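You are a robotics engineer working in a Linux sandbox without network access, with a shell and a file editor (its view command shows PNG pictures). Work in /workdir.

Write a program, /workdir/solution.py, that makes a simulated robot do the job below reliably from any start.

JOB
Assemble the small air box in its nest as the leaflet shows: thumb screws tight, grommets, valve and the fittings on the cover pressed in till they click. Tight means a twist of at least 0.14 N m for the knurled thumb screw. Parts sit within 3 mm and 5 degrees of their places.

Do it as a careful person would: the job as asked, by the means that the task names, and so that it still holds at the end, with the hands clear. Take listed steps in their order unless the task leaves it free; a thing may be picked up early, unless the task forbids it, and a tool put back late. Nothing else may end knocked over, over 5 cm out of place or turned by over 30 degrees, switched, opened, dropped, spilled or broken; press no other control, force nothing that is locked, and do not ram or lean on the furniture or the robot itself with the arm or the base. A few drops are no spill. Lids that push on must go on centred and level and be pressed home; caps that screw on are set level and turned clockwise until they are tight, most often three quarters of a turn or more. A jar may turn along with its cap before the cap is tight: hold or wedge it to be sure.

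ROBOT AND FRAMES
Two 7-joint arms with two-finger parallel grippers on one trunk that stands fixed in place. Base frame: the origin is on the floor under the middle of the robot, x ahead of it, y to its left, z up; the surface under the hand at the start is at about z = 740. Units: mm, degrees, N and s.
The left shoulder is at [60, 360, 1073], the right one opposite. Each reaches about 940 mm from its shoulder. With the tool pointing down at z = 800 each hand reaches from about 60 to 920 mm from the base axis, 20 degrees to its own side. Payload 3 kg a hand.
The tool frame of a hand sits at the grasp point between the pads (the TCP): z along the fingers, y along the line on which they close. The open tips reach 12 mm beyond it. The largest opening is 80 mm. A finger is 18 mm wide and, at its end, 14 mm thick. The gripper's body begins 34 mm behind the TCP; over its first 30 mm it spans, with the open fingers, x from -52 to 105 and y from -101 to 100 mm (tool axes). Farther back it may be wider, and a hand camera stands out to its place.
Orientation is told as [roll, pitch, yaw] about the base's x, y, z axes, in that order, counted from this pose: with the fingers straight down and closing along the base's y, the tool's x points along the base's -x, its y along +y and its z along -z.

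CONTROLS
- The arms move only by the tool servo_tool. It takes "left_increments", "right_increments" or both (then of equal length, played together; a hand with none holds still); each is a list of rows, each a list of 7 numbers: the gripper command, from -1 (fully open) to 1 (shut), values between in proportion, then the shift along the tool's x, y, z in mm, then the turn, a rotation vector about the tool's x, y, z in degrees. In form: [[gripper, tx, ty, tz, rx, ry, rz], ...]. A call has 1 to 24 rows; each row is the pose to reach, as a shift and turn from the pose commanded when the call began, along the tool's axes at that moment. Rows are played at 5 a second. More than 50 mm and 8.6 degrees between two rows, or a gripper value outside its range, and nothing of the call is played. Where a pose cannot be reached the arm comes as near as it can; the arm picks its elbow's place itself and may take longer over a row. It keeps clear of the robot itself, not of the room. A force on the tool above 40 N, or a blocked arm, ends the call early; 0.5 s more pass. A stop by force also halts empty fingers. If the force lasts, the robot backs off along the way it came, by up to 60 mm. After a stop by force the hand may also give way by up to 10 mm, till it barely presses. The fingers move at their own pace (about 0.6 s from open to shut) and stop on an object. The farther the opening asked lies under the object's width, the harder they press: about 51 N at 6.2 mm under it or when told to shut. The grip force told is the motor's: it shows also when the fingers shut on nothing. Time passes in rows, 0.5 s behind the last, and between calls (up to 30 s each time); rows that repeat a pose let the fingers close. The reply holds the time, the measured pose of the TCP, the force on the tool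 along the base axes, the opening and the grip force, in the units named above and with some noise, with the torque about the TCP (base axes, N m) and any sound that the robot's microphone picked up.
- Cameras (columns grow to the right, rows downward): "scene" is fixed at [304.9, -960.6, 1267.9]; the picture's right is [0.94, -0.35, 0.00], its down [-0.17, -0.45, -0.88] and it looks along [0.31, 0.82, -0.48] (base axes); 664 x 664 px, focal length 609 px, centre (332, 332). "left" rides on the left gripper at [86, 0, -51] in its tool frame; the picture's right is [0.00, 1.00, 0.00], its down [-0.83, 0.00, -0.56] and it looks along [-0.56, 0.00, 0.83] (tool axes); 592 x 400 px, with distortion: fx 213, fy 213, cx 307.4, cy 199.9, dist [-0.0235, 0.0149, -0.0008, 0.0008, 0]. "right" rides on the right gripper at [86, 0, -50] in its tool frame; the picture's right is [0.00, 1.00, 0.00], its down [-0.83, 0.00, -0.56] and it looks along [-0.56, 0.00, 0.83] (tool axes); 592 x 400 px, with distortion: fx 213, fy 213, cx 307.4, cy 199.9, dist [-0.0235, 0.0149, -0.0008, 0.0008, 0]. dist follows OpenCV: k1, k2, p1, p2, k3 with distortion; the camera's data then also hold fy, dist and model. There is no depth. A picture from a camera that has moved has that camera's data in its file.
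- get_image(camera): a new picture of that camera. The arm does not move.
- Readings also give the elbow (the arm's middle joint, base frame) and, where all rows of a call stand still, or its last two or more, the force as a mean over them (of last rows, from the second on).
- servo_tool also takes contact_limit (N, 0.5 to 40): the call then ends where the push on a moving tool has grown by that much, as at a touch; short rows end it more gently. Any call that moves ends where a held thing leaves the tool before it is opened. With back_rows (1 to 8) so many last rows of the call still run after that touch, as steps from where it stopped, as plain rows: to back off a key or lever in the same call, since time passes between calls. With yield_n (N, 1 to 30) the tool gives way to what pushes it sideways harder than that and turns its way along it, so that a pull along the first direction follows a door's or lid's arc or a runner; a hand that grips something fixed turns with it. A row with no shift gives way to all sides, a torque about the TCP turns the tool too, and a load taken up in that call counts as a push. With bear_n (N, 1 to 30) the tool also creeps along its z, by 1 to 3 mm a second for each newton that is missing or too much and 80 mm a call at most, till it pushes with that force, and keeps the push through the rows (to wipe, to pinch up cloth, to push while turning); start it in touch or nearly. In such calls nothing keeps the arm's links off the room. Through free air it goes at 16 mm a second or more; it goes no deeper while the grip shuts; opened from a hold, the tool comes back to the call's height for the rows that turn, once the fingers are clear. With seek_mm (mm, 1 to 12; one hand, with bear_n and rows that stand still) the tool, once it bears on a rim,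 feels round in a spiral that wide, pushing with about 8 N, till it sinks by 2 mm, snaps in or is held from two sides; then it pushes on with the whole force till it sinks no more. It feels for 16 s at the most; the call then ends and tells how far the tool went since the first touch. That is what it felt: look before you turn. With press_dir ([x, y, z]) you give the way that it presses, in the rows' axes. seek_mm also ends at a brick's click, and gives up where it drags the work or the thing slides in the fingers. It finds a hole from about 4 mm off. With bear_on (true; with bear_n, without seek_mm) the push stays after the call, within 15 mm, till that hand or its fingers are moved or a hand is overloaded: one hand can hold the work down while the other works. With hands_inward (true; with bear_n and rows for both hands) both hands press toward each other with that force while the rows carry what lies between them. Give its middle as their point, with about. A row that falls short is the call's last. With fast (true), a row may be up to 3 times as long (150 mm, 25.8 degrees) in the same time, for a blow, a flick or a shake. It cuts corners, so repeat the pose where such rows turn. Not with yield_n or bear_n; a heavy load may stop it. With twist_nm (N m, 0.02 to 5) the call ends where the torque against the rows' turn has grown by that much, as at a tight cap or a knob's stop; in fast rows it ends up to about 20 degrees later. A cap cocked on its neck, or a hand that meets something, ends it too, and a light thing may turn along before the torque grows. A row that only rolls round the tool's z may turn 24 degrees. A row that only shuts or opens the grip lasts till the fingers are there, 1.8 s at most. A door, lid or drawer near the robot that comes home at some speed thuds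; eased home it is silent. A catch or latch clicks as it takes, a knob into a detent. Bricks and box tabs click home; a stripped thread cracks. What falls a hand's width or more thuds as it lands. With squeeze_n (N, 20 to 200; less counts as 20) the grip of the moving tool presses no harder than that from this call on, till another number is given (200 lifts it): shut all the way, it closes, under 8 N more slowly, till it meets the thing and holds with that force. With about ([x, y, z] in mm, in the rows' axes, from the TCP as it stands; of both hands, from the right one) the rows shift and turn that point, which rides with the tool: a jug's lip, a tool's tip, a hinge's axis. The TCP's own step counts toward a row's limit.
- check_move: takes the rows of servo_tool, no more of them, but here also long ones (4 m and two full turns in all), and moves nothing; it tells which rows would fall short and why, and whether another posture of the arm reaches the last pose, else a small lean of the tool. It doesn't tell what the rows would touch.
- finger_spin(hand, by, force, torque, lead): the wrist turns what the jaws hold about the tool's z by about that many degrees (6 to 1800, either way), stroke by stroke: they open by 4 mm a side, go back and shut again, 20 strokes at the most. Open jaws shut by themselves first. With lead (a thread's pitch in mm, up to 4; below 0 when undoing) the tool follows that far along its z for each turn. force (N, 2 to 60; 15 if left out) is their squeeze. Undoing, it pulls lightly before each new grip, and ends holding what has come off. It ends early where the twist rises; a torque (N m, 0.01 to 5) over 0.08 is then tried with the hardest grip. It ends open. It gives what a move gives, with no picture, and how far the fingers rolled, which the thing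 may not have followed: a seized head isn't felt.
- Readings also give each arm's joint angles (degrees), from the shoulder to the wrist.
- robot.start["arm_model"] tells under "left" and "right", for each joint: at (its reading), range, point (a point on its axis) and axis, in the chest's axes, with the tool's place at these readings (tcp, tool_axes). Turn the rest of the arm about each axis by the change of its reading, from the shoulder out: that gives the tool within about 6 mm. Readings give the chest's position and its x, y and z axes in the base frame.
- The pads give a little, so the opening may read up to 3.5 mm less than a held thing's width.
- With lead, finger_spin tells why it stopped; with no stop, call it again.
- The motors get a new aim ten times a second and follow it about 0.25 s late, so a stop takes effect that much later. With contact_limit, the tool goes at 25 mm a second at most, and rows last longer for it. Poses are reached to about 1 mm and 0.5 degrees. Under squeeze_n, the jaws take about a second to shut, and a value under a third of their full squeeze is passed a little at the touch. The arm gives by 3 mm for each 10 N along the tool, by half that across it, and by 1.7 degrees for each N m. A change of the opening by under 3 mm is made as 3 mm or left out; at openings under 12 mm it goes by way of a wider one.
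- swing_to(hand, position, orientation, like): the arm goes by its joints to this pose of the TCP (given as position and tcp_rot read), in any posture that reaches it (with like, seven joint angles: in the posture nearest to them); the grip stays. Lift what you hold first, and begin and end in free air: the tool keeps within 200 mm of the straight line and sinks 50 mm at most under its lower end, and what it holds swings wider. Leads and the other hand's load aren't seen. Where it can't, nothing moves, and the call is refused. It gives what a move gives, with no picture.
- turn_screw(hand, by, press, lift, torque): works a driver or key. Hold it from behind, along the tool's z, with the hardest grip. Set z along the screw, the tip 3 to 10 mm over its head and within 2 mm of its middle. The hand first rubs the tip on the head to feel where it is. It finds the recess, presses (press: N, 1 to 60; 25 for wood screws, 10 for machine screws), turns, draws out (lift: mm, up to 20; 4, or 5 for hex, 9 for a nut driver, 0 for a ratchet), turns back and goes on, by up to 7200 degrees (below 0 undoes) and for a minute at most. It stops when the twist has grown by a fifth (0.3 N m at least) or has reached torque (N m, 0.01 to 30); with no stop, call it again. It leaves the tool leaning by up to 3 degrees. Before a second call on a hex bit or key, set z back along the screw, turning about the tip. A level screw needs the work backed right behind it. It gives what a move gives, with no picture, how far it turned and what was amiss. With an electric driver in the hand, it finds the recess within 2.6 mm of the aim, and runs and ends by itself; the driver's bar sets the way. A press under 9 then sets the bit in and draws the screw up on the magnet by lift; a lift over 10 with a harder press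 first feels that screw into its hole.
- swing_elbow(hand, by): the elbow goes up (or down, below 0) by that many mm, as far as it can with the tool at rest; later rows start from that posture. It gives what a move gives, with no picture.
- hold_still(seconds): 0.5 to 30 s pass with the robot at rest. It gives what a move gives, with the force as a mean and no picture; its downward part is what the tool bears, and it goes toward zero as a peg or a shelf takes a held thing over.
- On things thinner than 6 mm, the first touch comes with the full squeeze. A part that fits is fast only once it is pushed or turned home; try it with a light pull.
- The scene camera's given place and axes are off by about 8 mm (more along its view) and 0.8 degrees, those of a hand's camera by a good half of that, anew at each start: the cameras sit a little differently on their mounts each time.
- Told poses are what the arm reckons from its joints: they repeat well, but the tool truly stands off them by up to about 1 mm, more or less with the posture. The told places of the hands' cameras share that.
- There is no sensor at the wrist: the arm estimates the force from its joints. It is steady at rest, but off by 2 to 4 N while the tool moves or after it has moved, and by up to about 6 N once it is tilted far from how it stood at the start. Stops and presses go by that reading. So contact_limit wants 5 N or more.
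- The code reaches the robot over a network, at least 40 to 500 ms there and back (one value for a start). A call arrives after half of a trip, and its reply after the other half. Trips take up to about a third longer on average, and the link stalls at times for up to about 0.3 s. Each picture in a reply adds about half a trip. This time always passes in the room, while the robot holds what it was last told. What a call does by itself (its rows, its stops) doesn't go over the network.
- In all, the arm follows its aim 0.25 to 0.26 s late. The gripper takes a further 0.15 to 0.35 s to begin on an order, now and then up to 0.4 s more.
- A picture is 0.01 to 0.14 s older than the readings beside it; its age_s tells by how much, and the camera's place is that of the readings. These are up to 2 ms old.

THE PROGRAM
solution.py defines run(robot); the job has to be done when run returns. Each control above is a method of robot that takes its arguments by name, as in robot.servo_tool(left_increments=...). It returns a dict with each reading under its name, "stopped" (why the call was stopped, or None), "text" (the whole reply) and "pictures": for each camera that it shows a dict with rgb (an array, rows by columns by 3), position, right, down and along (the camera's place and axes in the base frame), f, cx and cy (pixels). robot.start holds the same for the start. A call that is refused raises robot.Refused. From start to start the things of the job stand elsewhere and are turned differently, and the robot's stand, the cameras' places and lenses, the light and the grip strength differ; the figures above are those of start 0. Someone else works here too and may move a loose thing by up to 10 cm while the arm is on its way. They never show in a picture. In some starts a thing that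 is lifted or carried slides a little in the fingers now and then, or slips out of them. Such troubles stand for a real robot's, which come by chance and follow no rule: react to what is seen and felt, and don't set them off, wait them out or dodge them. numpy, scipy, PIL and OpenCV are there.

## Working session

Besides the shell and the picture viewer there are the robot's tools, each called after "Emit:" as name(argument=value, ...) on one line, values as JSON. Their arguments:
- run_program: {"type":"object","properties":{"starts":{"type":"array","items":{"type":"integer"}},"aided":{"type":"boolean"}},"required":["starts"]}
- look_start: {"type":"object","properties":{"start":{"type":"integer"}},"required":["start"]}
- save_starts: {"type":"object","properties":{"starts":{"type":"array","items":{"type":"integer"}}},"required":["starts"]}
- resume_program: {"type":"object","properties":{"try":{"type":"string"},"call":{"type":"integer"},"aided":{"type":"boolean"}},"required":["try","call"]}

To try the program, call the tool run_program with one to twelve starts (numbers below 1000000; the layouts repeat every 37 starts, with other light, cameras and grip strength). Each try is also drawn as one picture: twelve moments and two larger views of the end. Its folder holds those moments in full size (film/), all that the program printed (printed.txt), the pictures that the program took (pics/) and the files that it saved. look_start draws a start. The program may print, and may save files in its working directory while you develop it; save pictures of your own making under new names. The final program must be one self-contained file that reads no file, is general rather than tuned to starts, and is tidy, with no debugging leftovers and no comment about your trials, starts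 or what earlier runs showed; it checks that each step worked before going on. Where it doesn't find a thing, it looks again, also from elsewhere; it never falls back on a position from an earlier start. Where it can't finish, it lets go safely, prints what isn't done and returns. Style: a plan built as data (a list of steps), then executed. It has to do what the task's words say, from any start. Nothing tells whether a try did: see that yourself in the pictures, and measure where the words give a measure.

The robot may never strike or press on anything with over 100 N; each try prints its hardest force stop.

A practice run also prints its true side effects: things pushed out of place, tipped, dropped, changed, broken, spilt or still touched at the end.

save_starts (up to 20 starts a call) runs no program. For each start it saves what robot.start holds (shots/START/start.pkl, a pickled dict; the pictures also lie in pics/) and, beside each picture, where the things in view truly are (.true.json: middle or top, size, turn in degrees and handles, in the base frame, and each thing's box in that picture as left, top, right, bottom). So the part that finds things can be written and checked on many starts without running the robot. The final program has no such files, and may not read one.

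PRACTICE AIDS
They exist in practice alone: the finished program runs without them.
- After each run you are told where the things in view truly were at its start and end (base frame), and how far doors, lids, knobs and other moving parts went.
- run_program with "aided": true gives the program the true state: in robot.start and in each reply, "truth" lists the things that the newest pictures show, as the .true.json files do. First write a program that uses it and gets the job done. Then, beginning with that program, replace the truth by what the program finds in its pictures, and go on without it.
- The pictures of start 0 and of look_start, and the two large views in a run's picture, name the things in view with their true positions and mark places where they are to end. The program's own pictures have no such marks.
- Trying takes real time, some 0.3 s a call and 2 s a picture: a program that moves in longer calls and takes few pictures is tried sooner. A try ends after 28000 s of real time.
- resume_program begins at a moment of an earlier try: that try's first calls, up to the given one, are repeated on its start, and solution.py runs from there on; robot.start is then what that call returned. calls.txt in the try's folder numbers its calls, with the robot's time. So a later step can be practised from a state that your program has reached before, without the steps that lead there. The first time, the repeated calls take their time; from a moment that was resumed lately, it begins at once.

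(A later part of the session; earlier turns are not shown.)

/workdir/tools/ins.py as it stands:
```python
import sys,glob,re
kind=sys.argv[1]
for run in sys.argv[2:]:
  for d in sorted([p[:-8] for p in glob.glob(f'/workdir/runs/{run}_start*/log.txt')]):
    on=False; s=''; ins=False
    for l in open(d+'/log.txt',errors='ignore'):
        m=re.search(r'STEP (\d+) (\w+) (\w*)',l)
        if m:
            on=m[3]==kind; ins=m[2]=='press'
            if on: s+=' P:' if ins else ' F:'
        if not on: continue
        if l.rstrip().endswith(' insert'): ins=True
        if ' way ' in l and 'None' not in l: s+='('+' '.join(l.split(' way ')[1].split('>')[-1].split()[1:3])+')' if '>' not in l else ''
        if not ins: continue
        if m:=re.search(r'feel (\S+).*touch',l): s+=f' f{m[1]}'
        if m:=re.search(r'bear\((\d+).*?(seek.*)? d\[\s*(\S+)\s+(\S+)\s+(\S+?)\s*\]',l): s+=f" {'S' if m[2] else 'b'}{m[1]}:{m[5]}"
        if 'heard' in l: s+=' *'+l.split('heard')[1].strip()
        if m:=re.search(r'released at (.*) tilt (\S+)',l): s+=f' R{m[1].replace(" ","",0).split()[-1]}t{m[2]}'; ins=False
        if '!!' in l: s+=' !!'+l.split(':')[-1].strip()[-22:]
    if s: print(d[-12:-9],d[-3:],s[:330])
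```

```bash
cd /workdir && cat src/40_arm.py && cat exp/debug.py
```

```text
# ---------------------------------------------------------------------- arms

class Chain:
    """An arm with its elbow up. A posture is the forearm's bearing and dip and the three angles of the wrist."""

    def __init__(self, start, side):
        model = start["arm_model"][side]
        points, axes, tcp = (np.array(model[key]) for key in ("point", "axis", "tcp"))
        self.shoulder = start["chest position"] + points[1] @ start["chest axes"]
        self.upper, self.fore = np.linalg.norm(points[3] - points[[1, 4]], axis=1)
        self.crank = np.degrees(np.arcsin(np.linalg.norm(np.cross(unit(points[4] - points[3]), axes[4]))))
        self.length, self.offset = abs((tcp - points[5]) @ axes[6]), np.linalg.norm(np.cross(tcp - points[5], axes[6]))
        self.side, self.sense = np.sign(self.shoulder[1]), np.sign(axes[6] @ model["tool_axes"][2])
        self.rolls = np.sort(self.sense * np.array(model["range"][6]))

    def solve(self, poses):
        """The postures for tool poses, and about how many degrees each is from a limit (below 0: out of reach)."""
        along = poses[:, :3, 2]
        hub = poses[:, :3, 3] - self.length * along - self.shoulder
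        out = unit(hub * (1, 1, 0))
        for _ in range(10):
            wrist = hub - self.offset * out
            span, bearing = np.linalg.norm(wrist, axis=1), np.arctan2(wrist[:, 1], wrist[:, 0])
            corner = np.arccos(np.clip((span ** 2 + self.fore ** 2 - self.upper ** 2) / (2 * span * self.fore), -1, 1))
            dip = corner - np.arcsin(wrist[:, 2] / span) + np.radians(self.crank)
            forearm = np.c_[np.cos(dip) * np.cos(bearing), np.cos(dip) * np.sin(bearing), -np.sin(dip)]
            out = forearm + out * (self.offset * np.cos(dip) / np.hypot(wrist[:, 0], wrist[:, 1]))[:, None]
            out = unit(out - along * np.sum(out * along, 1, keepdims=True))
        bearing, dip, hinge = np.degrees(bearing), np.degrees(dip), np.cross(out, along)[:, None]
        before, after = (hinge @ turn(Z, bearing) @ turn(Y, 90 + dip))[:, 0], (hinge @ poses[:, :3, :3])[:, 0]
        twist, bend, roll = np.degrees([np.arctan2(-before[:, 0], before[:, 1]),
                                        np.arctan2(np.sum(forearm * out, 1), np.sum(forearm * along, 1)),
                                        np.arctan2(after[:, 0], after[:, 1])])
        roll = (roll - self.rolls.mean() + 180) % 360 + self.rolls.mean() - 180
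        room = np.min([roll - self.rolls[0] - 3, self.rolls[1] - 3 - roll, 130 - abs(twist), bend - abs(twist) / 9, 160 - bend,
                       (self.upper + self.fore - 2 - span) / 2, (span - 220) / 2,
                       (self.side * poses[:, 1, 3] + 300) / 4, (self.side * (hub + self.shoulder)[:, 1] + 190) / 4,
                       90 - 30 * np.linalg.norm(hub - self.offset * out - wrist, axis=1)], axis=0)
        return np.c_[bearing, dip, twist, bend, roll], room

    def leeway(self, poses):
        """The same measure for tool poses together with the way down to them."""
        (low, room), (high, above) = self.solve(poses), self.solve(raised(poses, 60))
        return np.minimum(np.minimum(room, above), 45 - abs(low - high).max(1) / 2)

    def can_follow(self, poses):
        """Whether the arm gets from the first pose through the others, without flipping its wrist."""
        postures, room = self.solve(np.array(poses))
        return room[1:].min() > min(room[0], 0) - 2 and abs(np.diff(postures, axis=0)).max() < 60

    def sweep(self, A, B, via=(), step=45):
        """Poses from A (left out) to B by way of some points, with the wrist's joints turning evenly."""
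        (a, b), corners = self.solve(np.array([A, B]))[0], np.array([A[:3, 3], *via, B[:3, 3]])
        marks = np.cumsum([0, *np.linalg.norm(np.diff(corners, axis=0), axis=1)])
        for count in itertools.count(int(marks[-1] / step) + 1):
            t = np.linspace(0, 1, count + 1)
            bearing, dip, twist, bend, roll = (a + (b - a) * t[:, None]).T
            R = turn(Z, bearing) @ turn(Y, 90 + dip) @ turn(Z, twist) @ turn(Y, bend) @ turn(Z, roll)
            if np.linalg.norm(rotvec(R[1:] @ np.swapaxes(R[:-1], 1, 2)), axis=1).max() < 8 and abs(b - a).max() < 10 * count:
                return list(frame(np.column_stack([np.interp(t * marks[-1], marks, c) for c in corners.T]), R)[1:])


def between(A, B, mm=45.0, degrees=8.0):
    """Poses from A (left out) to B along the straight way."""
    distance, turned = gap(A, B)
    t = np.linspace(0, 1, int(np.ceil(max(distance / mm, turned / degrees, 1))) + 1)[1:, None]
    way = Rotation.from_rotvec(rotvec(A[:3, :3].T @ B[:3, :3]) * t, degrees=True).as_matrix()
    return list(frame(A[:3, 3] + (B[:3, 3] - A[:3, 3]) * t, A[:3, :3] @ way))


class Setback(Exception):
    """Something did not go as planned."""


class Lost(Setback):
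    """A part is no longer in the hand."""


class DeadEnd(Setback):
    """Trying again would not help."""


@dataclass
class Hearing:
    """What the microphone has picked up: a part clicks as it goes home, and pops as it comes out again."""
    clicked: bool = False
    popped: bool = False
    loose: int = 0          # the pops that no click has made up for

    def note(self, reply):
        for sound in re.findall("snap|click|pop", str(reply.get("heard"))):
            if sound == "pop":
                self.popped, self.loose = True, self.loose + 1
            else:
                self.clicked, self.loose = True, max(self.loose - 1, 0)


class Arm:
    """An arm and its hand. What the hand holds is a thing whose pose is in the tool frame."""

    def __init__(self, robot, side, heard):
        self.robot, self.side, self.heard = robot, side, heard
        self.chain, self.rig = Chain(robot.start, side), Rig()
        self.held, self.width, self.gripped = None, 0.0, 0.0     # also how wide it is there, and the opening that held it
        self.home = frame((360, self.chain.side * 470, 1010), DOWN)
        self.read(robot.start)
        self.asked, self.first_joints = self.opening, self.joints

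    @property
    def pose(self):
        return shifted(self.told, self.rig.offset)

    @property
    def parked(self):
        return gap(self.pose, self.home)[0] < 20

    @property
    def holding(self):
        return self.grip_force > 2 and self.opening > self.gripped - 3

    def read(self, reply):
        rpy = Rotation.from_euler("xyz", reply[self.side + "_tcp_rot"], degrees=True)
        self.told = frame(reply[self.side + "_position"], rpy.as_matrix() @ DOWN)
        self.opening, self.grip_force, self.torque, self.elbow, self.joints = (
            reply[self.side + key] for key in ("_gripper_width", "_finger_force", "_ft_torque", "_elbow", "_joint angles"))
        self.trouble = reply.get("stopped") or next((key for key in reply if "out of reach" in key), "")
        self.heard.note(reply)
        self.reply = reply

    def rows(self, poses):
        steps = inverse(self.pose) @ np.array(poses)
        rows = np.c_[np.full(len(steps), 1 - self.asked / 40), steps[:, :3, 3], rotvec(steps[:, :3, :3])]
        return {self.side + "_increments": rows.tolist()}

    def play(self, poses, opening=None, **options):
        """Runs through the poses. False if the arm was stopped or fell short."""
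        self.asked = self.asked if opening is None else float(np.clip(opening, 0, 80))
        poses = between(self.pose, poses[0], 48, 8.3) + poses[1:]
        for first in range(0, len(poses), 24):
            self.read(self.robot.servo_tool(**self.rows(poses[first:first + 24]), **options))
            if self.trouble:
                return False
        return True

    def follow(self, poses, opening=None):
        """Runs through poses in free air and comes to rest at the last. It goes on if the load has only slid."""
        for _ in range(3):
            arrived = self.play(poses + poses[-1:], opening)
            if self.held and not self.holding:
                raise Lost(f"the {self.held.kind} has slipped from the hand")
            if arrived:
                return
            if "left the tool" not in self.trouble:
                break
            here = np.argmin([sum(gap(self.pose, pose)) for pose in poses])
            poses = between(self.pose, poses[here], 30) + poses[here + 1:]
        raise Setback(f"the {self.side} arm stopped: {self.trouble}")

    def move(self, pose, opening=None, speed=150.0):
        self.follow(between(self.pose, pose, speed / 5), opening)

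    def settle(self, pose):
        """Goes to a pose close by and takes out what the move leaves over."""
        for _ in range(3):
            if gap(self.pose, pose)[0] > 0.3:
                self.move(pose)

    def feel(self, pose, speed=11.0):
        """Goes slowly to a pose below, or till the hand touches something. Tells by how much it stays too high."""
        self.play(between(self.pose, pose, speed / 5) + [pose], contact_limit=6)
        return self.pose[2, 3] - pose[2, 3]

    def bear(self, force, rows=6, **options):
        """Pushes straight down with a force. The arm gives twice as much along the tool as across."""
        self.play([self.pose] * rows, bear_n=force, press_dir=unit(-self.pose[2, :3] * (1, 1, 2)).tolist(), **options)

    def shove(self, force):
        """Pushes straight down, harder step by step up to a force. It stops at a click, so as not to lunge after the part."""
        give = self.pose[:3, :3] @ (-self.pose[2, :3] * (0.15, 0.15, 0.3))
        for _ in range(round(force / 5)):
            if self.heard.clicked or not self.play([shifted(self.pose, 5 * give)]):
                return

    def spin(self, degrees):
        """Runs a screw in with the fingers. True if it has come to a stop."""
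        self.read(self.robot.finger_spin(hand=self.side, by=degrees, force=15, torque=0.18, lead=0.8))
        self.asked = self.opening
        return "twist" in self.trouble

    def twirl(self, top):
        """Turns a screw by most of a turn, with the shut fingertips bearing on it. Tells how high over the top they met it."""
        def over(height):
            return frame(top[:3, 3] + height * Z, turn(Z, heading(self.pose) - heading(top)) @ top[:3, :3])

        self.roll_to(self.chain.sense * (self.chain.rolls[0] + 12))
        high = self.feel(over(-9)) - 9
        if -7.5 < high < 4:
            self.play([self.pose @ flat(0, 0, 0, roll) for roll in (8, *range(31, 300, 22))], bear_n=6)
        self.move(over(high + 3))
        return high

    def roll_to(self, reading):
        """Rolls the hand till its last joint is back at a reading."""
        rolls = np.linspace(0, self.chain.sense * (reading - self.joints[6]), int(abs(reading - self.joints[6]) / 22) + 2)
        self.follow([self.pose @ flat(0, 0, 0, roll) for roll in rolls[1:]])

    def raise_elbow(self):
        """The elbow strays sideways over many moves. This brings it back up, with the tool at rest."""
        aside = turn(Z, self.chain.solve(self.pose[None])[0][0, 0]) @ Y
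        for _ in range(2):
            if abs((self.elbow - self.chain.shoulder) @ aside) > 45:
                self.read(self.robot.swing_elbow(hand=self.side, by=300))

    def unwind(self):
        """Rises as far as it can, and swings home into the kind of posture that it began with."""
        for _ in range(int((self.home[2, 3] - self.pose[2, 3]) / 45)):
            self.play([raised(self.pose, 45)])
        self.read(self.robot.swing_to(hand=self.side, position=self.home[:3, 3].tolist(), orientation=[0, 0, 0],
                                      like=self.first_joints))

    def jaws(self, opening, **options):
        self.play([self.pose], opening, **options)

    def squash(self, width):
        """Closes the jaws on a soft part: enough to hold it, but not so far that it is squeezed out. True if that worked."""
        opening = 0.6 * width + 2.5
        for _ in range(3):
            calm = all([self.play([self.pose], opening, squeeze_n=30) for _ in range(2)]) and self.opening > 0.68 * width
            if calm and self.grip_force > 3.8:
                return self.opening < width + 2.5
            opening += -1.2 if calm else 1.2
            self.jaws(width + 5)
        return False

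    def look(self):
        reply = self.robot.get_image(camera=self.side)
        self.heard.note(reply)
        return View(reply["pictures"][self.side], self.rig, self.told, self.opening)

# ======================= development only =======================
import pickle,time,os,resource,sys
np.set_printoptions(precision=1,suppress=True,linewidth=200)
SEIS=os.path.exists('/workdir/SEIS')
CAP=4500
LOG=open('log.txt','w'); ST=dict(call=0,job=None,views=[],step=-1)
def log(*a):
    j=ST['job']; t=max(x.reply['t'] for x in j.arms) if j else 0
    print(f'[{ST["call"]} {t:.0f}s]',*a,file=LOG,flush=True)
class Counting:
    def __init__(s,r): s.r=r; s.start=r.start; s.Refused=r.Refused
    def __getattr__(s,n):
        def f(**k):
            ST['call']+=1; r=getattr(s.r,n)(**k)
            if n.startswith('swing'): log('     ',n)
            if r.get('heard'): log('     heard',r['heard'])
            if r.get('stopped') and 'changed by as much' not in r['stopped']: log('     stopped:',r['stopped'][:200])
            for key in r:
                if 'out of reach' in key and n!='swing_elbow': log('     ',key,r[key],r.get(key.split()[0]+'_joint angles'))
            for side in ('left','right'):
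                q=r.get(side+'_joint angles')
                if q is not None and (abs(q[2])>90)!=ST.get(side,False): ST[side]=abs(q[2])>90; log('      posture',side,q)
            return r
        return f
def loc(p): return place(inverse(ST['job'].the('housing').pose),p)
def dT(T):
    R=T[:3,:3]; l=angle(R[:,2],-Z); return f"{'u' if R[2,0]>0 else 'd'}{l:.0f}"+(f"r{abs(angle(R[:,1],Z)-90):.0f}" if abs(R[2,1])>.1 else '')+f"y{heading(T@frame(R=DOWN)):.0f}"
def dt(t): return f'{t.kind}{t.middle} t{tilt(t.pose):.0f} s{t.score:.2f}'
def wrap(cls,name,before=None,after=None):
    f=getattr(cls,name)
    @functools.wraps(f)
    def g(*a,**k):
        c=before(*a,**k) if before else None
        r=f(*a,**k)
        if after: after(c,r,*a,**k)
        return r
    setattr(cls,name,g)
def _look(c,v,arm):
    j=ST['job']; v.call=ST['call']
    ST['views'].append(dict(call=ST['call'],side=arm.side,tool=arm.told,opening=arm.opening,mount=(arm.rig.mount,arm.rig.offset),who=sys._getframe(2).f_code.co_name,
        things=[(t.kind,t.pose.astype('f4')) for t in j.things],held=arm.held and (arm.held.kind,arm.held.pose)))
    with open('looks.pkl','ab') as f: pickle.dump(ST['views'].pop(),f)
wrap(Arm,'look',after=_look)
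wrap(Arm,'feel',after=lambda c,r,arm,T,*a:log(f'    feel {r:.1f} z{arm.pose[2,3]:.1f} xy{(arm.pose-T)[:2,3]}','touch' if arm.trouble else ''))
wrap(Arm,'bear',lambda arm,*a,**k:arm.pose,lambda c,r,arm,*a,**k:log(f'    bear{a[:2]}{k or ""} d{(arm.pose-c)[:3,3]} z{arm.pose[2,3]:.1f} F{arm.force}'))
wrap(Arm,'read',after=lambda c,r,arm,rep:(setattr(arm,'force',np.array(rep[arm.side+'_force'])),'fingers rolled' in rep and log('    spin',rep['fingers rolled'],f'z{arm.pose[2,3]:.1f}','other',rep[('left' if arm.side=='right' else 'right')+'_force'])))
wrap(Bench,'take_stock',lambda j,*a:list(j.things),lambda c,r,j,v,*a:log(f'  stock({len(v)} views):',*[dt(t) for t in j.things if t not in c],'| missing',[k for k in j.wanted if j.missing(k)]))
wrap(Bench,'look_over',lambda j,box,*a:log('  look over',np.round(box)))
wrap(Bench,'measured',after=lambda c,r,j,t,v:log('  measured','PAIR'*(r.shape is not SHAPES[r.kind]),dt(r),'local',loc(r.middle),'moved %.1f %.0f'%(np.linalg.norm(r.middle-t.middle),angle(r.pose[:3,2],t.pose[:3,2])),f'(was s{t.score:.2f})'))
wrap(Bench,'examine',after=lambda c,r,j,arm,t:r or log('  REFUTED',dt(t)))
wrap(Bench,'sighted',after=lambda c,r,j,t,v:(t.kind in('housing','cover','nest') or len(v)==1) and log(f'    sighted {t.kind} {(r.pose-t.pose)[:3,3]} {heading(r.pose)-heading(t.pose):.1f} s{r.score:.2f} n{len(v)}' if r is not t else f'    sighted {t.kind} FAILED'))
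wrap(Job,'way',after=lambda c,r,j,*a:log('  way',r and ' > '.join(f'{"LR"[m.arm]}{"*"*m.start.pinched} w{m.width:.0f}/{m.opening:.0f} {dT(m.take)}-{dT(m.give)} t{tilt(m.end.thing.pose):.0f}{"H"*bool(m.end.seat)} ({m.effort:.1f}/{m.price:.1f})' for m in r)))
wrap(Job,'check_load',lambda j,arm,v:arm.held,lambda c,r,j,arm,v:log(f'    load {arm.held.middle-c.middle} {rotvec(arm.held.pose[:3,:3]@c.pose[:3,:3].T)}',f's{arm.held.score:.2f}' if arm.held is not c else 'NOFIT',f'w{arm.opening} gf{arm.grip_force}'))
wrap(Job,'grip',after=lambda c,r,arm,k,w:log(f'    grip {bool(r)} w{arm.opening}/{w:.1f} gf{arm.grip_force}')); Job.grip=staticmethod(Job.grip)
wrap(Job,'insert',lambda j,arm,s,b=None:log('  insert'))
wrap(Job,'set_down',lambda j,*a:log('  set_down'))
wrap(Job,'release',lambda j,arm,o:f'F{arm.force} w{arm.opening}>{o:.0f} {dT(arm.pose)}',lambda c,r,j,*a:log('  released at',loc(r.pose[:3,3]),'tilt %.1f'%tilt(r.pose),c))
wrap(Job,'lies_in',after=lambda c,r,j,t,s:sys._getframe(2).f_code.co_name=='locate' and log('  seat',t.kind,(inverse(j.seated(s).pose)@t.pose)[:3,3],'tilt %.1f yaw %.2f'%(tilt(t.pose),(heading(inverse(j.seated(s).pose)@t.pose)+90)%180-90)))
_stroke=stroke
def stroke(t,*a):
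    r=_stroke(t,*a); log('  stroke',r and (r[0].side,dT(r[1]),r[1][:3,3]-t.middle,r[2])); return r
wrap(Arm,'unwind',lambda a:log('  unwind',a.joints))
wrap(Job,'has_slid',after=lambda c,r,j,a:r and log('  SLID'))
wrap(Job,'uncage',lambda j,t:j.caged(t) and log('  CAGED'))
wrap(Job,'stance',after=lambda c,r,j,*a:log('  stance',r[0].side,r[1] is not None and dT(r[1])))
def _play(c,r,arm,poses,*a,**k):
    if sys._getframe(2).f_code.co_name=='drag': log('    dragged',(arm.pose-c)[:3,3],arm.force,arm.trouble[:40])
    if sys._getframe(2).f_code.co_name=='<listcomp>' or sys._getframe(2).f_code.co_name=='squash': log(f'      squash {arm.asked:.1f} w{arm.opening} gf{arm.grip_force}')
    if sys._getframe(2).f_code.co_name=='shove': log(f'      shove d{(arm.pose-c)[:3,3]} F{arm.force}')
    if sys._getframe(2).f_code.co_name=='tighten': log(f'    turn {heading(c)-heading(arm.pose):.0f} tz{-arm.torque[2]:.2f} gf{arm.grip_force}')
wrap(Arm,'play',lambda arm,*a,**k:arm.pose,_play)
wrap(Arm,'jaws',after=lambda c,r,arm,o,**k:sys._getframe(2).f_code.co_name=='tighten' and log(f'    jaws {o} tz{-arm.torque[2]:.2f}'))
def seis(tag):
    if not ST.get('aided'): return
    p=ST['job'].arms[0].robot.get_image(camera='scene'); t=p['truth']; t=t['things'] if isinstance(t,dict) else t
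    ST['job'].heard.note(p)
    H=ST['job'].the('housing').pose
    f=lambda n,g:' '.join(g(x,place(inverse(H),np.array(x['centre'],float))) for x in sorted(t,key=lambda x:x['centre']) if n in x['name'] and np.linalg.norm((np.array(x['centre'])-H[:3,3])[:2])<135)
    log('      truth',tag,'bu',f('bush',lambda x,p:f"z{x['centre'][2]:.0f}y{x['yaw']:.0f}"),'gr',f('grommet',lambda x,p:f"{x['centre'][2]:.0f}"),'sc',f('screw',lambda x,p:"%.0f,%.0f,%.0f"%tuple(x['centre'])+f"t{x.get('tilt')}"),'co',f('cover',lambda x,p:"%.0f,%.0f,%.0f"%tuple(x['centre'])),'ho',f('housing',lambda x,p:"%.0f,%.0f"%tuple(x['centre'][:2])))
wrap(Arm,'twirl',after=lambda c,r,arm,T:log(f'    twirl {r:.1f}'))
wrap(Job,'insert',after=lambda *a:GROUP or seis('insert'))
_print=print
def print(*a,**k):
    if 'file' not in k: log('!!',*a)
    _print(*a,**k)
SEATS=list(dict.fromkeys(s.seat for s in PLAN if s.seat))
_judged=judged
def judged(*a):
    r=_judged(*a)
    if sys._getframe(1).f_code.co_name=='inspect': log('  inspected',dt(r),loc(r.pose[:3,3]))
    return r
try: START=int(os.getcwd().split('start')[-1])
except ValueError: START=0
GROUP={9:'A',8:'B',7:'C'}.get(START//100000)      # stress runs: parts are dropped on purpose
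KINDS={'A':('grommet','bush','baffle','valve'),'B':('grid','filter','cover','screw','bung','elbow','sensor','straightener','cap'),'C':('baffle','valve','grid','filter','cover','straightener','cap')}.get(GROUP)
NAME={'grid':'grid','filter':'filter','cap':'cap'}
RNG=np.random.default_rng(START)
def truth_of(kind):
    if not ST.get('aided'): return
    p=ST['job'].arms[0].robot.get_image(camera='scene'); t=p['truth']; t=t['things'] if isinstance(t,dict) else t
    log('      TRUTH',*[f"{x['name']}{loc(np.array(x['centre'],float)).round()}t{x.get('tilt')}" for x in t if kind in x['name']])
if GROUP:
    CAP=2300; ATTEMPTS=5; _follow=Arm.follow
    def follow(arm,poses,opening=None):
        if arm.held and ST.get('drop')==arm.held.kind and sys._getframe(1).f_code.co_name=='go':
            ST['drop']=None; k=min(int(RNG.uniform(0.1,1.25)*len(poses)),len(poses)); poses=poses+poses[-1:]*3; w=arm.opening+10
            arm.play(poses[:max(k-6,1)]); rows=arm.rows(poses[max(k-6,1):k+3])
            for r in rows[arm.side+'_increments'][-3:]: r[0]=1-w/40
            arm.read(arm.robot.servo_tool(**rows)); arm.jaws(w); log('  DROPPED',arm.held.kind,'at',loc(place(arm.pose,arm.held.middle)),f'{k}/{len(poses)-3}'); truth_of(arm.held.kind)
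            raise Lost('dropped on purpose')
        return _follow(arm,poses,opening)
    Arm.follow=follow
def state(j):
    ix=j.things.index
    return dict(things=[(t.kind,t.pose,t.score) for t in j.things],seats=[(SEATS.index(s),ix(t),0) for s,t in j.fitted.items()],mounts=[(a.rig.mount,a.rig.offset) for a in j.arms],sore=j.sore,last=j.last_seen,call=ST['call'],start=ST['start'],done=[PLAN.index(s) for s in j.done],heard=dict(vars(j.heard)))
def restore(j,d):
    j.things=[Thing(k,SHAPES[k],T,s) for k,T,s in d['things'] for k in [k.replace('trays','nest')]]; j.fitted={SEATS[s]:j.things[t] for s,t,a in d['seats']}; j.last_seen=d['last']; j.done={PLAN[n] for n in d['done']}
    isinstance(d['heard'],dict) and vars(j.heard).update(d['heard']); j.pressed={s.seat for s in j.done if s.action is Job.press}
    for a,m in zip(j.arms,d['mounts']): a.rig.mount,a.rig.offset=m
def run(robot):
    d=RESUME and pickle.load(open(f'/workdir/runs/{RESUME[0]}/state{RESUME[1]}.pkl','rb'))
    if d: robot.start={**d['start'],**robot.start}; ST['call']=d['call']
    ST['start']={k:v for k,v in robot.start.items() if k not in('pictures','truth')}
    job=Job(Counting(robot),Counter(s.seat.kind for s in PLAN if s.action is Job.fit_part)); ST['job']=job; tries=job.tries
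    if d: restore(job,d)
    ST['aided']='truth' in robot.start or SEIS
    if GROUP: job.done|={s for s in PLAN if s.seat and (s.seat.kind not in KINDS or s.action in(Job.start_screw,Job.tighten,Job.inspect) or s.seat in SCREWS[2:])}; dropped=set()
    while (to_do:=[s for s in PLAN if s not in job.done]) and tries[to_do[0]]<ATTEMPTS:
        step=to_do[0]; n=PLAN.index(step)
        if n>=STOP or job.arms[0].reply['t']>CAP or job.arms[1].reply['t']>CAP or os.path.exists('stop') or os.path.exists('../stop'): break
        if n and not os.path.exists(f'state{n}.pkl'): job.arms[0].play([job.arms[0].pose]); pickle.dump(state(job),open(f'state{n}.pkl','wb'))
        if GROUP and step.action is Job.fit_part and step not in dropped:
            dropped.add(step); ST['drop']=step.seat.kind if RNG.random()<(1 if step.seat.kind=='baffle' else 0.6) else None
        log(f'STEP {n} {step.action.__name__} {step.seat.kind if step.seat else ""} try {tries[step]+1} cpu {time.process_time():.0f}'); attempt(job,step)
        if GROUP and step.seat and step not in job.done and tries[step]>=ATTEMPTS and step.seat is not COVER:
            log('!! GIVEN UP',step); truth_of(step.seat.kind); job.done|={s for s in PLAN if s.seat and s.seat.lines_up(step.seat) and s.seat.kind not in LARGE or s is step}
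        if n>1 and not GROUP and step.action not in (Job.inspect,Job.locate_base): seis('')
        if n==0: log('leaflet',[(loc(t.pose[:3,3]),round(t.score,2)) for t in job.things if t.kind=='leaflet'],'mounts',*[(a.rig.mount[:3,3],rotvec(a.rig.mount[:3,:3]),a.rig.offset) for a in job.arms])
    if to_do: attempt(job,PLAN[-1])
    print(f'FAILED at {n}' if to_do else 'DONE',f't={job.arms[1].reply["t"]:.0f} cpu={time.process_time():.0f} mem={resource.getrusage(0).ru_maxrss/1e3:.0f}')
```

```bash
cd /workdir && for r in 083_start180 083_start181 083_start185 084_start600101 084_start600030; do echo == $r; grep -n "does not go in" runs/$r/log.txt | head -3; done; cat tools/L.sh
```

```text
== 083_start180
897:[2054 4108s] !! fit part (bush): the bush does not go in
953:[2244 4381s] !! fit part (bush): the bush does not go in
1016:[2452 4685s] !! fit part (bush): the bush does not go in
== 083_start181
440:[1013 1789s] !! fit part (bush): the bush does not go in
503:[1217 2055s] !! fit part (bush): the bush does not go in
563:[1423 2330s] !! fit part (bush): the bush does not go in
== 083_start185
467:[1047 1689s] !! fit part (bush): the bush does not go in
525:[1229 1912s] !! fit part (bush): the bush does not go in
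== 084_start600101
218:[579 852s] !! fit part (bush): the bush does not go in
281:[785 1104s] !! fit part (bush): the bush does not go in
348:[996 1362s] !! fit part (bush): the bush does not go in
== 084_start600030
230:[584 881s] !! fit part (bush): the bush does not go in
L () 
{ 
    awk -v a=$2 -v b=$3 '{c=substr($1,2)+0; if(c>=a&&c<=b) print}' runs/$1/log.txt | grep -av swing_elbow | cut -c1-${4:-170}
}
```

```bash
cd /workdir && sed -n 150,225p runs/084_start600101/log.txt | cut -c1-190; echo ======; sed -n 165,240p runs/084_start600030/log.txt | cut -c1-190
```

```text
[352 544s]   stock(8 views): bush[ 580.3 -140.2  745.8] t80 s0.64 | missing []
[353 544s]       swing_elbow
[354 551s]       swing_elbow
[358 555s]       swing_elbow
[359 556s]       swing_elbow
[363 563s]       swing_elbow
[364 565s]       swing_elbow
[366 569s]   measured  bush[ 580.3 -140.4  745.7] t80 s0.64 local [190.7 -29.6   5.7] moved 0.3 0 (was s0.64)
[366 569s]     sighted cover [-0.5 -0.2  0.2] -0.1 s0.62 n3
[366 569s]   way L w13/27 u18y-159-u18y-150 t80 (3.1/3.3) > R w13/27 u35y30-d45y90 t0H (0.6/1.7)
[367 569s]       swing_elbow
[374 603s]     feel 0.5 z757.9 xy[-0.1 -0.9] 
[377 607s]     grip True w12.4/13.4 gf24.9
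[379 608s]     load [-0.   0.4 -0. ] [ 0.   2.3 -0.3] s0.59 w12.4 gf25.7
[379 608s]   set_down
[381 610s]       swing_elbow
[383 616s]     feel 2.1 z758.0 xy[-0.1  0.1] touch
[385 619s]   released at [ 136.  -210.9    3.8] tilt 80.3 F[-1.5 -1.3  0. ] w12.4>27 u15y-150
[393 635s]   measured  bush[409.  -79.6 745.7] t80 s0.66 local [ 129.7 -200.9    5.7] moved 0.7 2 (was s0.59)
[393 635s]   way R w13/27 u35y32-d45y90 t0H (0.6/1.7)
[401 651s]     feel -0.1 z756.3 xy[ 0.8 -0.3] 
[404 655s]     grip True w12.7/13.4 gf27.9
[406 656s]     load [ 0.3 -0.1  0.5] [ 0.2 -0.7 -0.1] s0.58 w12.7 gf27.8
[406 656s]   insert
[407 656s]       swing_elbow
[409 663s]     load [0.1 0.4 0.2] [ 0.2 -2.1 -0.2] s0.54 w12.7 gf28.1
[409 663s]     sighted housing [-0.8  2.   0. ] 0.3 s0.47 n1
[413 667s]     load [-0.1 -0.  -0.1] [ 0.2 -1.  -0.2] s0.49 w12.7 gf28.1
[413 667s]     sighted housing [-0.3  1.5 -0.3] -0.2 s0.51 n1
[416 671s]     feel -0.4 z804.9 xy[-0.4 -0.1] 
[420 676s]     feel 6.4 z791.8 xy[ 0.1 -0.4] touch
[425 683s]     feel 4.6 z790.0 xy[ 0.4 -0. ] touch
[430 688s]     feel 16.6 z802.0 xy[-0.2  0.4] touch
[435 694s]     feel 15.8 z801.2 xy[0.3 1. ] touch
[440 699s]     feel 14.4 z799.8 xy[0.6 0.3] touch
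[445 705s]     feel 14.9 z800.3 xy[-0.4 -0.4] touch
[450 711s]     feel 6.4 z791.8 xy[ 0.6 -0.9] touch
[455 716s]     feel 15.9 z801.3 xy[-0.3 -0. ] touch
[460 722s]     feel 16.0 z801.4 xy[ 0.6 -0.3] touch
[463 724s]     load [-0.4 -0.  -0.6] [ 0.1  0.8 -0. ] s0.50 w12.7 gf28.0
[463 724s]     sighted housing [-0.4  1.8 -0.3] 0.0 s0.48 n1
[467 727s]     load [-0.   0.1 -0.1] [ 0.1  0.1 -0.2] s0.54 w12.7 gf27.8
[467 727s]     sighted housing [-0.6  1.8 -0.1] -0.1 s0.53 n1
[471 732s]     feel -0.1 z804.6 xy[-0.5  0.1] 
[475 737s]     feel 14.4 z799.2 xy[-0.1 -0.5] touch
[478 742s]     feel 5.4 z790.2 xy[0.4 0.2] touch
[483 747s]     feel 15.3 z800.1 xy[ 0.4 -0.3] touch
[488 752s]     feel 16.1 z800.9 xy[ 1.1 -0.7] touch
[493 758s]     feel 15.8 z800.6 xy[ 0.2 -0.1] touch
[498 763s]     feel 14.8 z799.6 xy[-0.4  0.1] touch
[503 769s]     feel 8.8 z793.6 xy[ 1.  -0.5] touch
[508 774s]     feel 15.4 z800.2 xy[0.1 0.4] touch
[511 778s]     feel 15.4 z800.2 xy[0.3 0. ] touch
[514 780s]     load [-0.3  0.1 -0.4] [-0.2  1.1  0.3] s0.44 w12.7 gf27.5
[514 780s]     sighted housing [-1.1  1.9 -0.5] -0.2 s0.49 n1
[518 785s]     feel -0.7 z802.9 xy[-0.3  0.2] 
[522 790s]     feel 8.0 z791.7 xy[ 0.  -0.5] touch
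[527 796s]     feel 8.2 z791.9 xy[ 0.7 -0.6] touch
[532 802s]     feel 16.5 z800.2 xy[0.6 0.1] touch
[537 807s]     feel 17.1 z800.8 xy[ 0.4 -0.3] touch
[542 812s]     feel 16.4 z800.1 xy[-0.1  0.2] touch
[547 818s]     feel 16.6 z800.3 xy[ 0.7 -0.2] touch
[552 823s]     feel 16.8 z800.5 xy[0.4 0.1] touch
[557 828s]     feel 16.9 z800.6 xy[-0.2 -0.5] touch
[562 834s]     feel 15.7 z799.4 xy[-0.3 -0. ] touch
[567 839s]     feel 16.5 z800.2 xy[0.7 0.1] touch
[572 844s]     feel 15.0 z798.7 xy[ 0.3 -0.6] touch
[577 850s]     feel 16.7 z800.4 xy[-0.2  0.2] touch
[579 852s] !! fit part (bush): the bush does not go in
[581 852s]     load [-0.2 -0.2 -0.3] [-0.   1.1 -0. ] s0.48 w12.7 gf27.7
[581 852s]   set_down
[583 858s]       swing_elbow
[586 868s]     feel 1.1 z755.6 xy[ 0.1 -0.1] 
[588 871s]   released at [ -35.7 -209.7    0.2] tilt 72.0 F[ 0.7 -0.6  3.4] w12.7>27 u28y-31
[590 872s]       truth  bu z771y131 z771y-124 gr 766 766 766 sc  co  ho 
[590 872s] STEP 11 fit_part bush try 2
======
[367 594s]       swing_elbow
[368 596s]       swing_elbow
[379 610s]       swing_elbow
[381 613s]   stock(8 views): bush[358.9 114.2 745.7] t80 s0.58 | missing []
[386 627s]       swing_elbow
[387 629s]       swing_elbow
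[390 635s]       swing_elbow
[391 637s]       swing_elbow
[393 642s]   measured  bush[358.8 114.7 745.8] t80 s0.64 local [-164.7 -200.9    5.8] moved 0.5 1 (was s0.58)
[393 642s]   way R w13/27 u35y-2-d45y105 t0H (0.7/1.8)
[395 644s]       swing_elbow
[396 645s]       swing_elbow
[403 660s]     feel -0.7 z755.7 xy[ 0.2 -0.1] 
[406 665s]     grip True w12.8/13.4 gf22.6
[408 666s]     load [ 0.1 -0.2  0.1] [ 0.  -1.  -0.1] s0.61 w12.8 gf22.8
[408 666s]   insert
[411 674s]     load [0.1 0.2 0.1] [ 0.1  0.3 -0.2] s0.49 w12.8 gf22.5
[411 674s]     sighted housing [-1.   1.2 -1. ] 0.2 s0.51 n1
[415 678s]     load [ 0.1 -0.1  0.2] [ 0.1 -2.4 -0.3] s0.57 w12.8 gf23.3
[415 678s]     sighted housing [-1.4  2.  -0.1] 0.8 s0.53 n1
[418 681s]     load [-0. -0. -0.] [ 0.1 -1.3 -0.3] s0.57 w12.8 gf22.9
[418 681s]     sighted housing [-1.   1.6  0.2] 0.6 s0.46 n1
[422 687s]     feel 0.3 z805.8 xy[-0.5 -0.2] 
[426 693s]     feel 5.0 z790.6 xy[-0.6 -0.2] touch
[429 696s]     feel 14.1 z799.7 xy[0.3 0.8] touch
[434 702s]     feel 14.1 z799.7 xy[-0.  -0.7] touch
[439 708s]     feel 14.1 z799.7 xy[-0.6  0.7] touch
[442 713s]     feel 5.0 z790.6 xy[ 0.1 -0. ] touch
[446 718s]     feel 15.3 z800.9 xy[-0.3 -0.1] touch
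[451 724s]     feel 4.8 z790.4 xy[ 0.1 -0.9] touch
[456 730s]     feel 15.7 z801.3 xy[ 0.3 -0.7] touch
[461 736s]     feel 15.6 z801.2 xy[ 0.7 -0.6] touch
[464 738s]     load [-0.2 -0.1 -0.3] [ 0.1  0.3 -0.2] s0.53 w12.8 gf22.3
[464 738s]     sighted housing [-0.5  1.7  0.1] 0.0 s0.52 n1
[468 742s]     load [0.  0.1 0. ] [-0.1  0.2 -0. ] s0.54 w12.8 gf22.8
[468 742s]     sighted housing [-1.7  2.5 -0.2] 0.6 s0.45 n1
[472 746s]     load [-0.  -0.1 -0. ] [ 0.   0.5 -0.1] s0.54 w12.8 gf22.9
[472 746s]     sighted housing [-0.5  1.2  0.4] 0.0 s0.49 n1
[476 752s]     feel 0.2 z805.4 xy[0.4 0.3] 
[480 757s]     feel 5.2 z790.5 xy[ 0.1 -0.5] touch
[485 764s]     feel 5.0 z790.3 xy[-0.2 -0.1] touch
[490 770s]     feel 15.3 z800.6 xy[ 0.3 -0.5] touch
[495 776s]     feel 14.1 z799.4 xy[-0.4  0.1] touch
[500 783s]     feel 5.0 z790.3 xy[ 0.3 -0.2] touch
[505 789s]     feel 16.0 z801.3 xy[ 0.2 -0.1] touch
[510 794s]     feel 15.8 z801.1 xy[-0.2 -0.6] touch
[513 798s]     feel 15.8 z801.1 xy[-0.1 -0. ] touch
[518 804s]     feel 15.9 z801.2 xy[-0.4 -0.9] touch
[521 806s]     load [-0.   0.2 -0. ] [-0.3 -2.2  0.3] s0.59 w12.8 gf22.7
[521 806s]     sighted housing [-1.2  1.8  0. ] 0.3 s0.49 n1
[525 810s]     load [-0.1 -0.1 -0.1] [-0.2 -1.4  0.2] s0.56 w12.8 gf22.6
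[525 810s]     sighted housing [0.  0.5 0.8] -0.0 s0.49 n1
[529 816s]     feel -0.2 z805.7 xy[ 0.2 -0.4] 
[533 821s]     feel 14.1 z800.1 xy[0.4 0.1] touch
[538 828s]     feel 4.3 z790.3 xy[ 0.3 -0.3] touch
[541 831s]     feel 15.5 z801.5 xy[ 0.  -0.4] touch
[546 837s]     feel 15.7 z801.7 xy[ 0.2 -0. ] touch
[551 843s]     feel 15.5 z801.5 xy[0.3 0.5] touch
[554 846s]     feel 15.3 z801.3 xy[-0.1 -0.1] touch
[559 852s]     feel 15.5 z801.5 xy[0.7 0.4] touch
[564 858s]     feel 15.4 z801.4 xy[-0.1 -0.7] touch
[569 864s]     feel 15.2 z801.2 xy[-0.3 -0.1] touch
[573 869s]     feel 15.1 z801.1 xy[-0.   0.2] touch
[577 873s]     feel 15.4 z801.4 xy[0.3 0.4] touch
[582 879s]     feel 15.3 z801.3 xy[-0.3  0.3] touch
[584 881s] !! fit part (bush): the bush does not go in
[586 882s]     load [-0.2  0.1 -0.3] [ 0.1 -0.2 -0.2] s0.57 w12.8 gf21.6
[586 882s]   set_down
[589 893s]     feel 1.0 z766.3 xy[0.8 0.2] touch
[591 896s]   released at [  49.6 -199.3    0. ] tilt 0.3 F[ 2.  -1.1  0.2] w12.8>27 d38y134
[593 897s]       truth  bu z771y-81 z771y156 gr 766 766 766 sc 673,-72,765t6 co  ho 
[593 897s] STEP 11 fit_part bush try 2
[600 910s]   measured  bush[ 361.4 -100.5  752.5] t0 s0.73 local [  50.6 -198.5   12.5] moved 1.1 0 (was s0.57)
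[600 910s]   way R w13/27 u7y45-u7y90 t0H (0.4/0.4)
[606 921s]     feel -0.0 z770.4 xy[0.6 0.1] 
[608 922s]      stopped: stopped in row 1 (right hand): the held thing left the tool; the commanded pose is now the measured one
```

```bash
cd /workdir && grep -n "^BUSHES\|^SCREWS" src_c*/80_run.py | cut -c1-170; export OMP_NUM_THREADS=1; python3 tools/ins.py bush 083 2>&1 | head -60
```

```text
src_c10/80_run.py:9:BUSHES = [Seat("bush", "housing", flat(*ear, 18.5), entry=16.9, let_go=7, push=30) for ear in EARS]
src_c10/80_run.py:15:SCREWS = [Seat("screw", "cover", flat(*LUGS[k], -0.6), entry=10.6, let_go=5.5) for k in (0, 3, 1, 2)]
src_c11/80_run.py:18:BUSHES = [Seat("bush", "housing", flat(*ear, 18.5), entry=16.9, let_go=7, push=30) for ear in EARS]
src_c11/80_run.py:24:SCREWS = [Seat("screw", "cover", flat(*LUGS[k], -0.6), entry=10.6, let_go=5.5) for k in (0, 3, 1, 2)]
src_c12/80_run.py:18:BUSHES = [Seat("bush", "housing", flat(*ear, 18.5), entry=16.9, let_go=7, push=30) for ear in EARS]
src_c12/80_run.py:24:SCREWS = [Seat("screw", "cover", flat(*LUGS[k], -0.6), entry=10.6, let_go=5.5, steadied=True) for k in (0, 3, 1, 2)]
src_c13/80_run.py:18:BUSHES = [Seat("bush", "housing", flat(*ear, 18.5), entry=16.9, let_go=7, push=30) for ear in EARS]
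src_c13/80_run.py:24:SCREWS = [Seat("screw", "cover", flat(*LUGS[k], -0.6), entry=10.6, let_go=5.5) for k in (0, 3, 1, 2)]
src_c14/80_run.py:18:BUSHES = [Seat("bush", "housing", flat(*ear, 18.5), entry=16.9, let_go=7) for ear in EARS]
src_c14/80_run.py:24:SCREWS = [Seat("screw", "cover", flat(*LUGS[k], -0.6), entry=10.6, let_go=5.5) for k in (0, 3, 1, 2)]
src_c17/80_run.py:18:BUSHES = [Seat("bush", "housing", flat(*ear, 18.5), entry=16.9, let_go=7) for ear in EARS]
src_c17/80_run.py:24:SCREWS = [Seat("screw", "cover", flat(*LUGS[k], -0.6), entry=10.6, let_go=5.5) for k in (0, 3, 1, 2)]
src_c19/80_run.py:18:BUSHES = [Seat("bush", "housing", flat(*ear, 18.5), entry=16.9, let_go=10, push=30) for ear in EARS]
src_c19/80_run.py:24:SCREWS = [Seat("screw", "cover", flat(*LUGS[k], -0.6), entry=10.6, let_go=8.2) for k in (0, 3, 1, 2)]
src_c20/80_run.py:18:BUSHES = [Seat("bush", "housing", flat(*ear, 18.5), entry=16.9, let_go=1.5, push=30) for ear in EARS]
src_c20/80_run.py:24:SCREWS = [Seat("screw", "cover", flat(*LUGS[k], -0.6), entry=10.6, let_go=7.2) for k in (0, 3, 1, 2)]
src_c5/80_run.py:5:BUSHES = [Seat("bush", "housing", flat(*ear, 18.5), 16.9, 7, 12) for ear in EARS]
src_c5/80_run.py:6:SCREWS = [Seat("screw", "cover", flat(*LUGS[k], -0.6), 10.6, 1) for k in (0, 3, 1, 2)]
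src_c6/80_run.py:5:BUSHES = [Seat("bush", "housing", flat(*ear, 18.5), 16.9, 7, 12) for ear in EARS]
src_c6/80_run.py:6:SCREWS = [Seat("screw", "cover", flat(*LUGS[k], -0.6), 10.6, 1) for k in (0, 3, 1, 2)]
src_c7/80_run.py:5:BUSHES = [Seat("bush", "housing", flat(*ear, 18.5), 16.9, 7, 12) for ear in EARS]
src_c7/80_run.py:6:SCREWS = [Seat("screw", "cover", flat(*LUGS[k], -0.6), 10.6, 1) for k in (0, 3, 1, 2)]
src_c9/80_run.py:9:BUSHES = [Seat("bush", "housing", flat(*ear, 18.5), entry=16.9, let_go=7, push=25) for ear in EARS]
src_c9/80_run.py:15:SCREWS = [Seat("screw", "cover", flat(*LUGS[k], -0.6), entry=10.6, let_go=4.5) for k in (0, 3, 1, 2)]
083 178  F:(w13/27 u15y60-u15y-90) R19.3]t0.2 P: f4.2 b30:-0.4 F:(w13/27 d0y15-u0y-90) R19.7]t0.2 P: f3.9 b30:-0.2 F:(w13/27 d2y-180-d7y-90) R18.7]t0.3 P: f3.8 b30:-0.2 F: F: F: F: F: F:
083 179  F:(w13/27 d0y60-d0y90) R19.3]t0.3 P: f4.9 b30:-0.7 F:(w13/27 u7y-0-u7y90) R18.2]t0.4 P: f4.0 b30:-0.5 F:(w13/27 u0y165-d0y90) R18.9]t0.3 P: f3.9 b30:-0.2 F: F: F: F: F: F:
083 180  F:(w13/27 u7y-45-u7y-90) !! slipped from the hand F:(w13/27 d0y0-u0y90) R19.4]t0.3 P: f3.6 b30:-0.2 F:(w13/27 u7y-30-u8y90) R18.5]t0.0 P: f3.8 b30:-0.1 F:(w13/27 u50y-179-d30y90) R19.4]t0.1 P: f4.1 b30:-0.2 F: F: F: F:(w27/40 u4y43-u4y10)(w13/27 d28y121-u52y-75) f6.1 f6.1 f16.4 f6.0 f15.7 f6.1 f14.8 f16.6 f14.5 f5.8 f15.6 f14.1
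083 181  F:(w13/27 d0y-60-u0y-90) R19.3]t0.4 P: f4.0 b30:-0.2 F:(w13/27 d0y45-d0y90) f14.3 f0.7 R19.4]t0.2 P: f3.7 b30:-0.2 F:(w13/27 d7y180-d7y-90) R18.3]t0.0 P: f3.5 b30:-0.2 F:(w13/27 u35y-91-d45y-105) f6.4 f6.5 f15.5 f6.5 f16.1 f6.4 f16.1 f16.0 f14.9 f15.4 f15.9 f7.0 f16.0 f16.0 f6.9 f15.7 f15.5 f16.1 f15.9 f16.0 f16.1 f7.6 f16.2 f1
083 182  F:(w13/27 u7y0-u7y-90) R19.5]t0.1 P: f4.1 b30:-0.3 F:(w13/27 u0y120-u0y90) R19.7]t0.3 P: f4.2 b30:-0.2 F:(w13/27 d0y0-d0y-105) R18.3]t0.2 P: f3.9 b30:-0.2 F: F: F:
083 183  F:(w13/27 d0y-60-u0y-90) R18.5]t0.1 P: f3.6 b30:0. F:(w13/27 u5y-30-u7y90) R18.6]t0.2 P: f3.8 b30:0. F:(w13/27 d0y15-d0y90) R19.5]t0.3 P: f3.9 b30:-0.3 F: F: F: F: F: F:
083 184  F:(w13/27 d15y180-d15y90) R18.5]t0.0 P: f3.9 b30:-0.2 F:(w13/27 u0y165-u0y90) R]t0.1 P: f3.7 b30:-0.2 F:(w13/27 u14r7y-74-d15y105) R19.4]t0.4 P: f4.1 b30:-0.5 F: F: F: F: F: F:
083 185  F:(w13/27 d0y75-d0y90) R19.1]t0.1 P: f4.1 b30:-0.5 F:(w13/27 u0y180-d0y90) R19.1]t0.2 P: f3.9 b30:-0.2 F:(w13/27 d30y15-d30y90) f6.8 R18.9]t0.2 P: f3.7 b30:-0.2 F: P: f3.6 b30:-0.1 F:(w13/27 d27y-152-u52y90) f5.9 f14.7 f5.9 f15.3 f15.0 f15.0 f6.0 f15.3 f5.9 f14.3 f14.9 f6.1 f15.2 f15.0 f5.9 f6.0 f14.9 f15.1 f14.4 f14.2 f15.1 f6
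083 186  F:(w13/27 d0y-0-d0y90) R]t0.2 P: f4.2 b30:0. F:(w13/27 u0y-90-d0y90) R19.2]t0.2 P: f3.5 b30:-0.1 F:(w13/27 d15y-60-d15y-90) R19.8]t0.2 P: f3.5 b30:-0.2 F: F: F:
083 187  F:(w13/27 u0y180-u0y-90) f13.5 R19.1]t0.1 P: f3.8 b30:-0.2 F:(w13/27 d0y-30-u0y-90) f0.8 R19.6]t0.3 P: f4.1 b30:-0.2 F:(w13/27 u0y-105-u0y-90) f0.2 R18.9]t0.2 P: f4.0 b30:-0.3 F: F: F: F: F: F:
```

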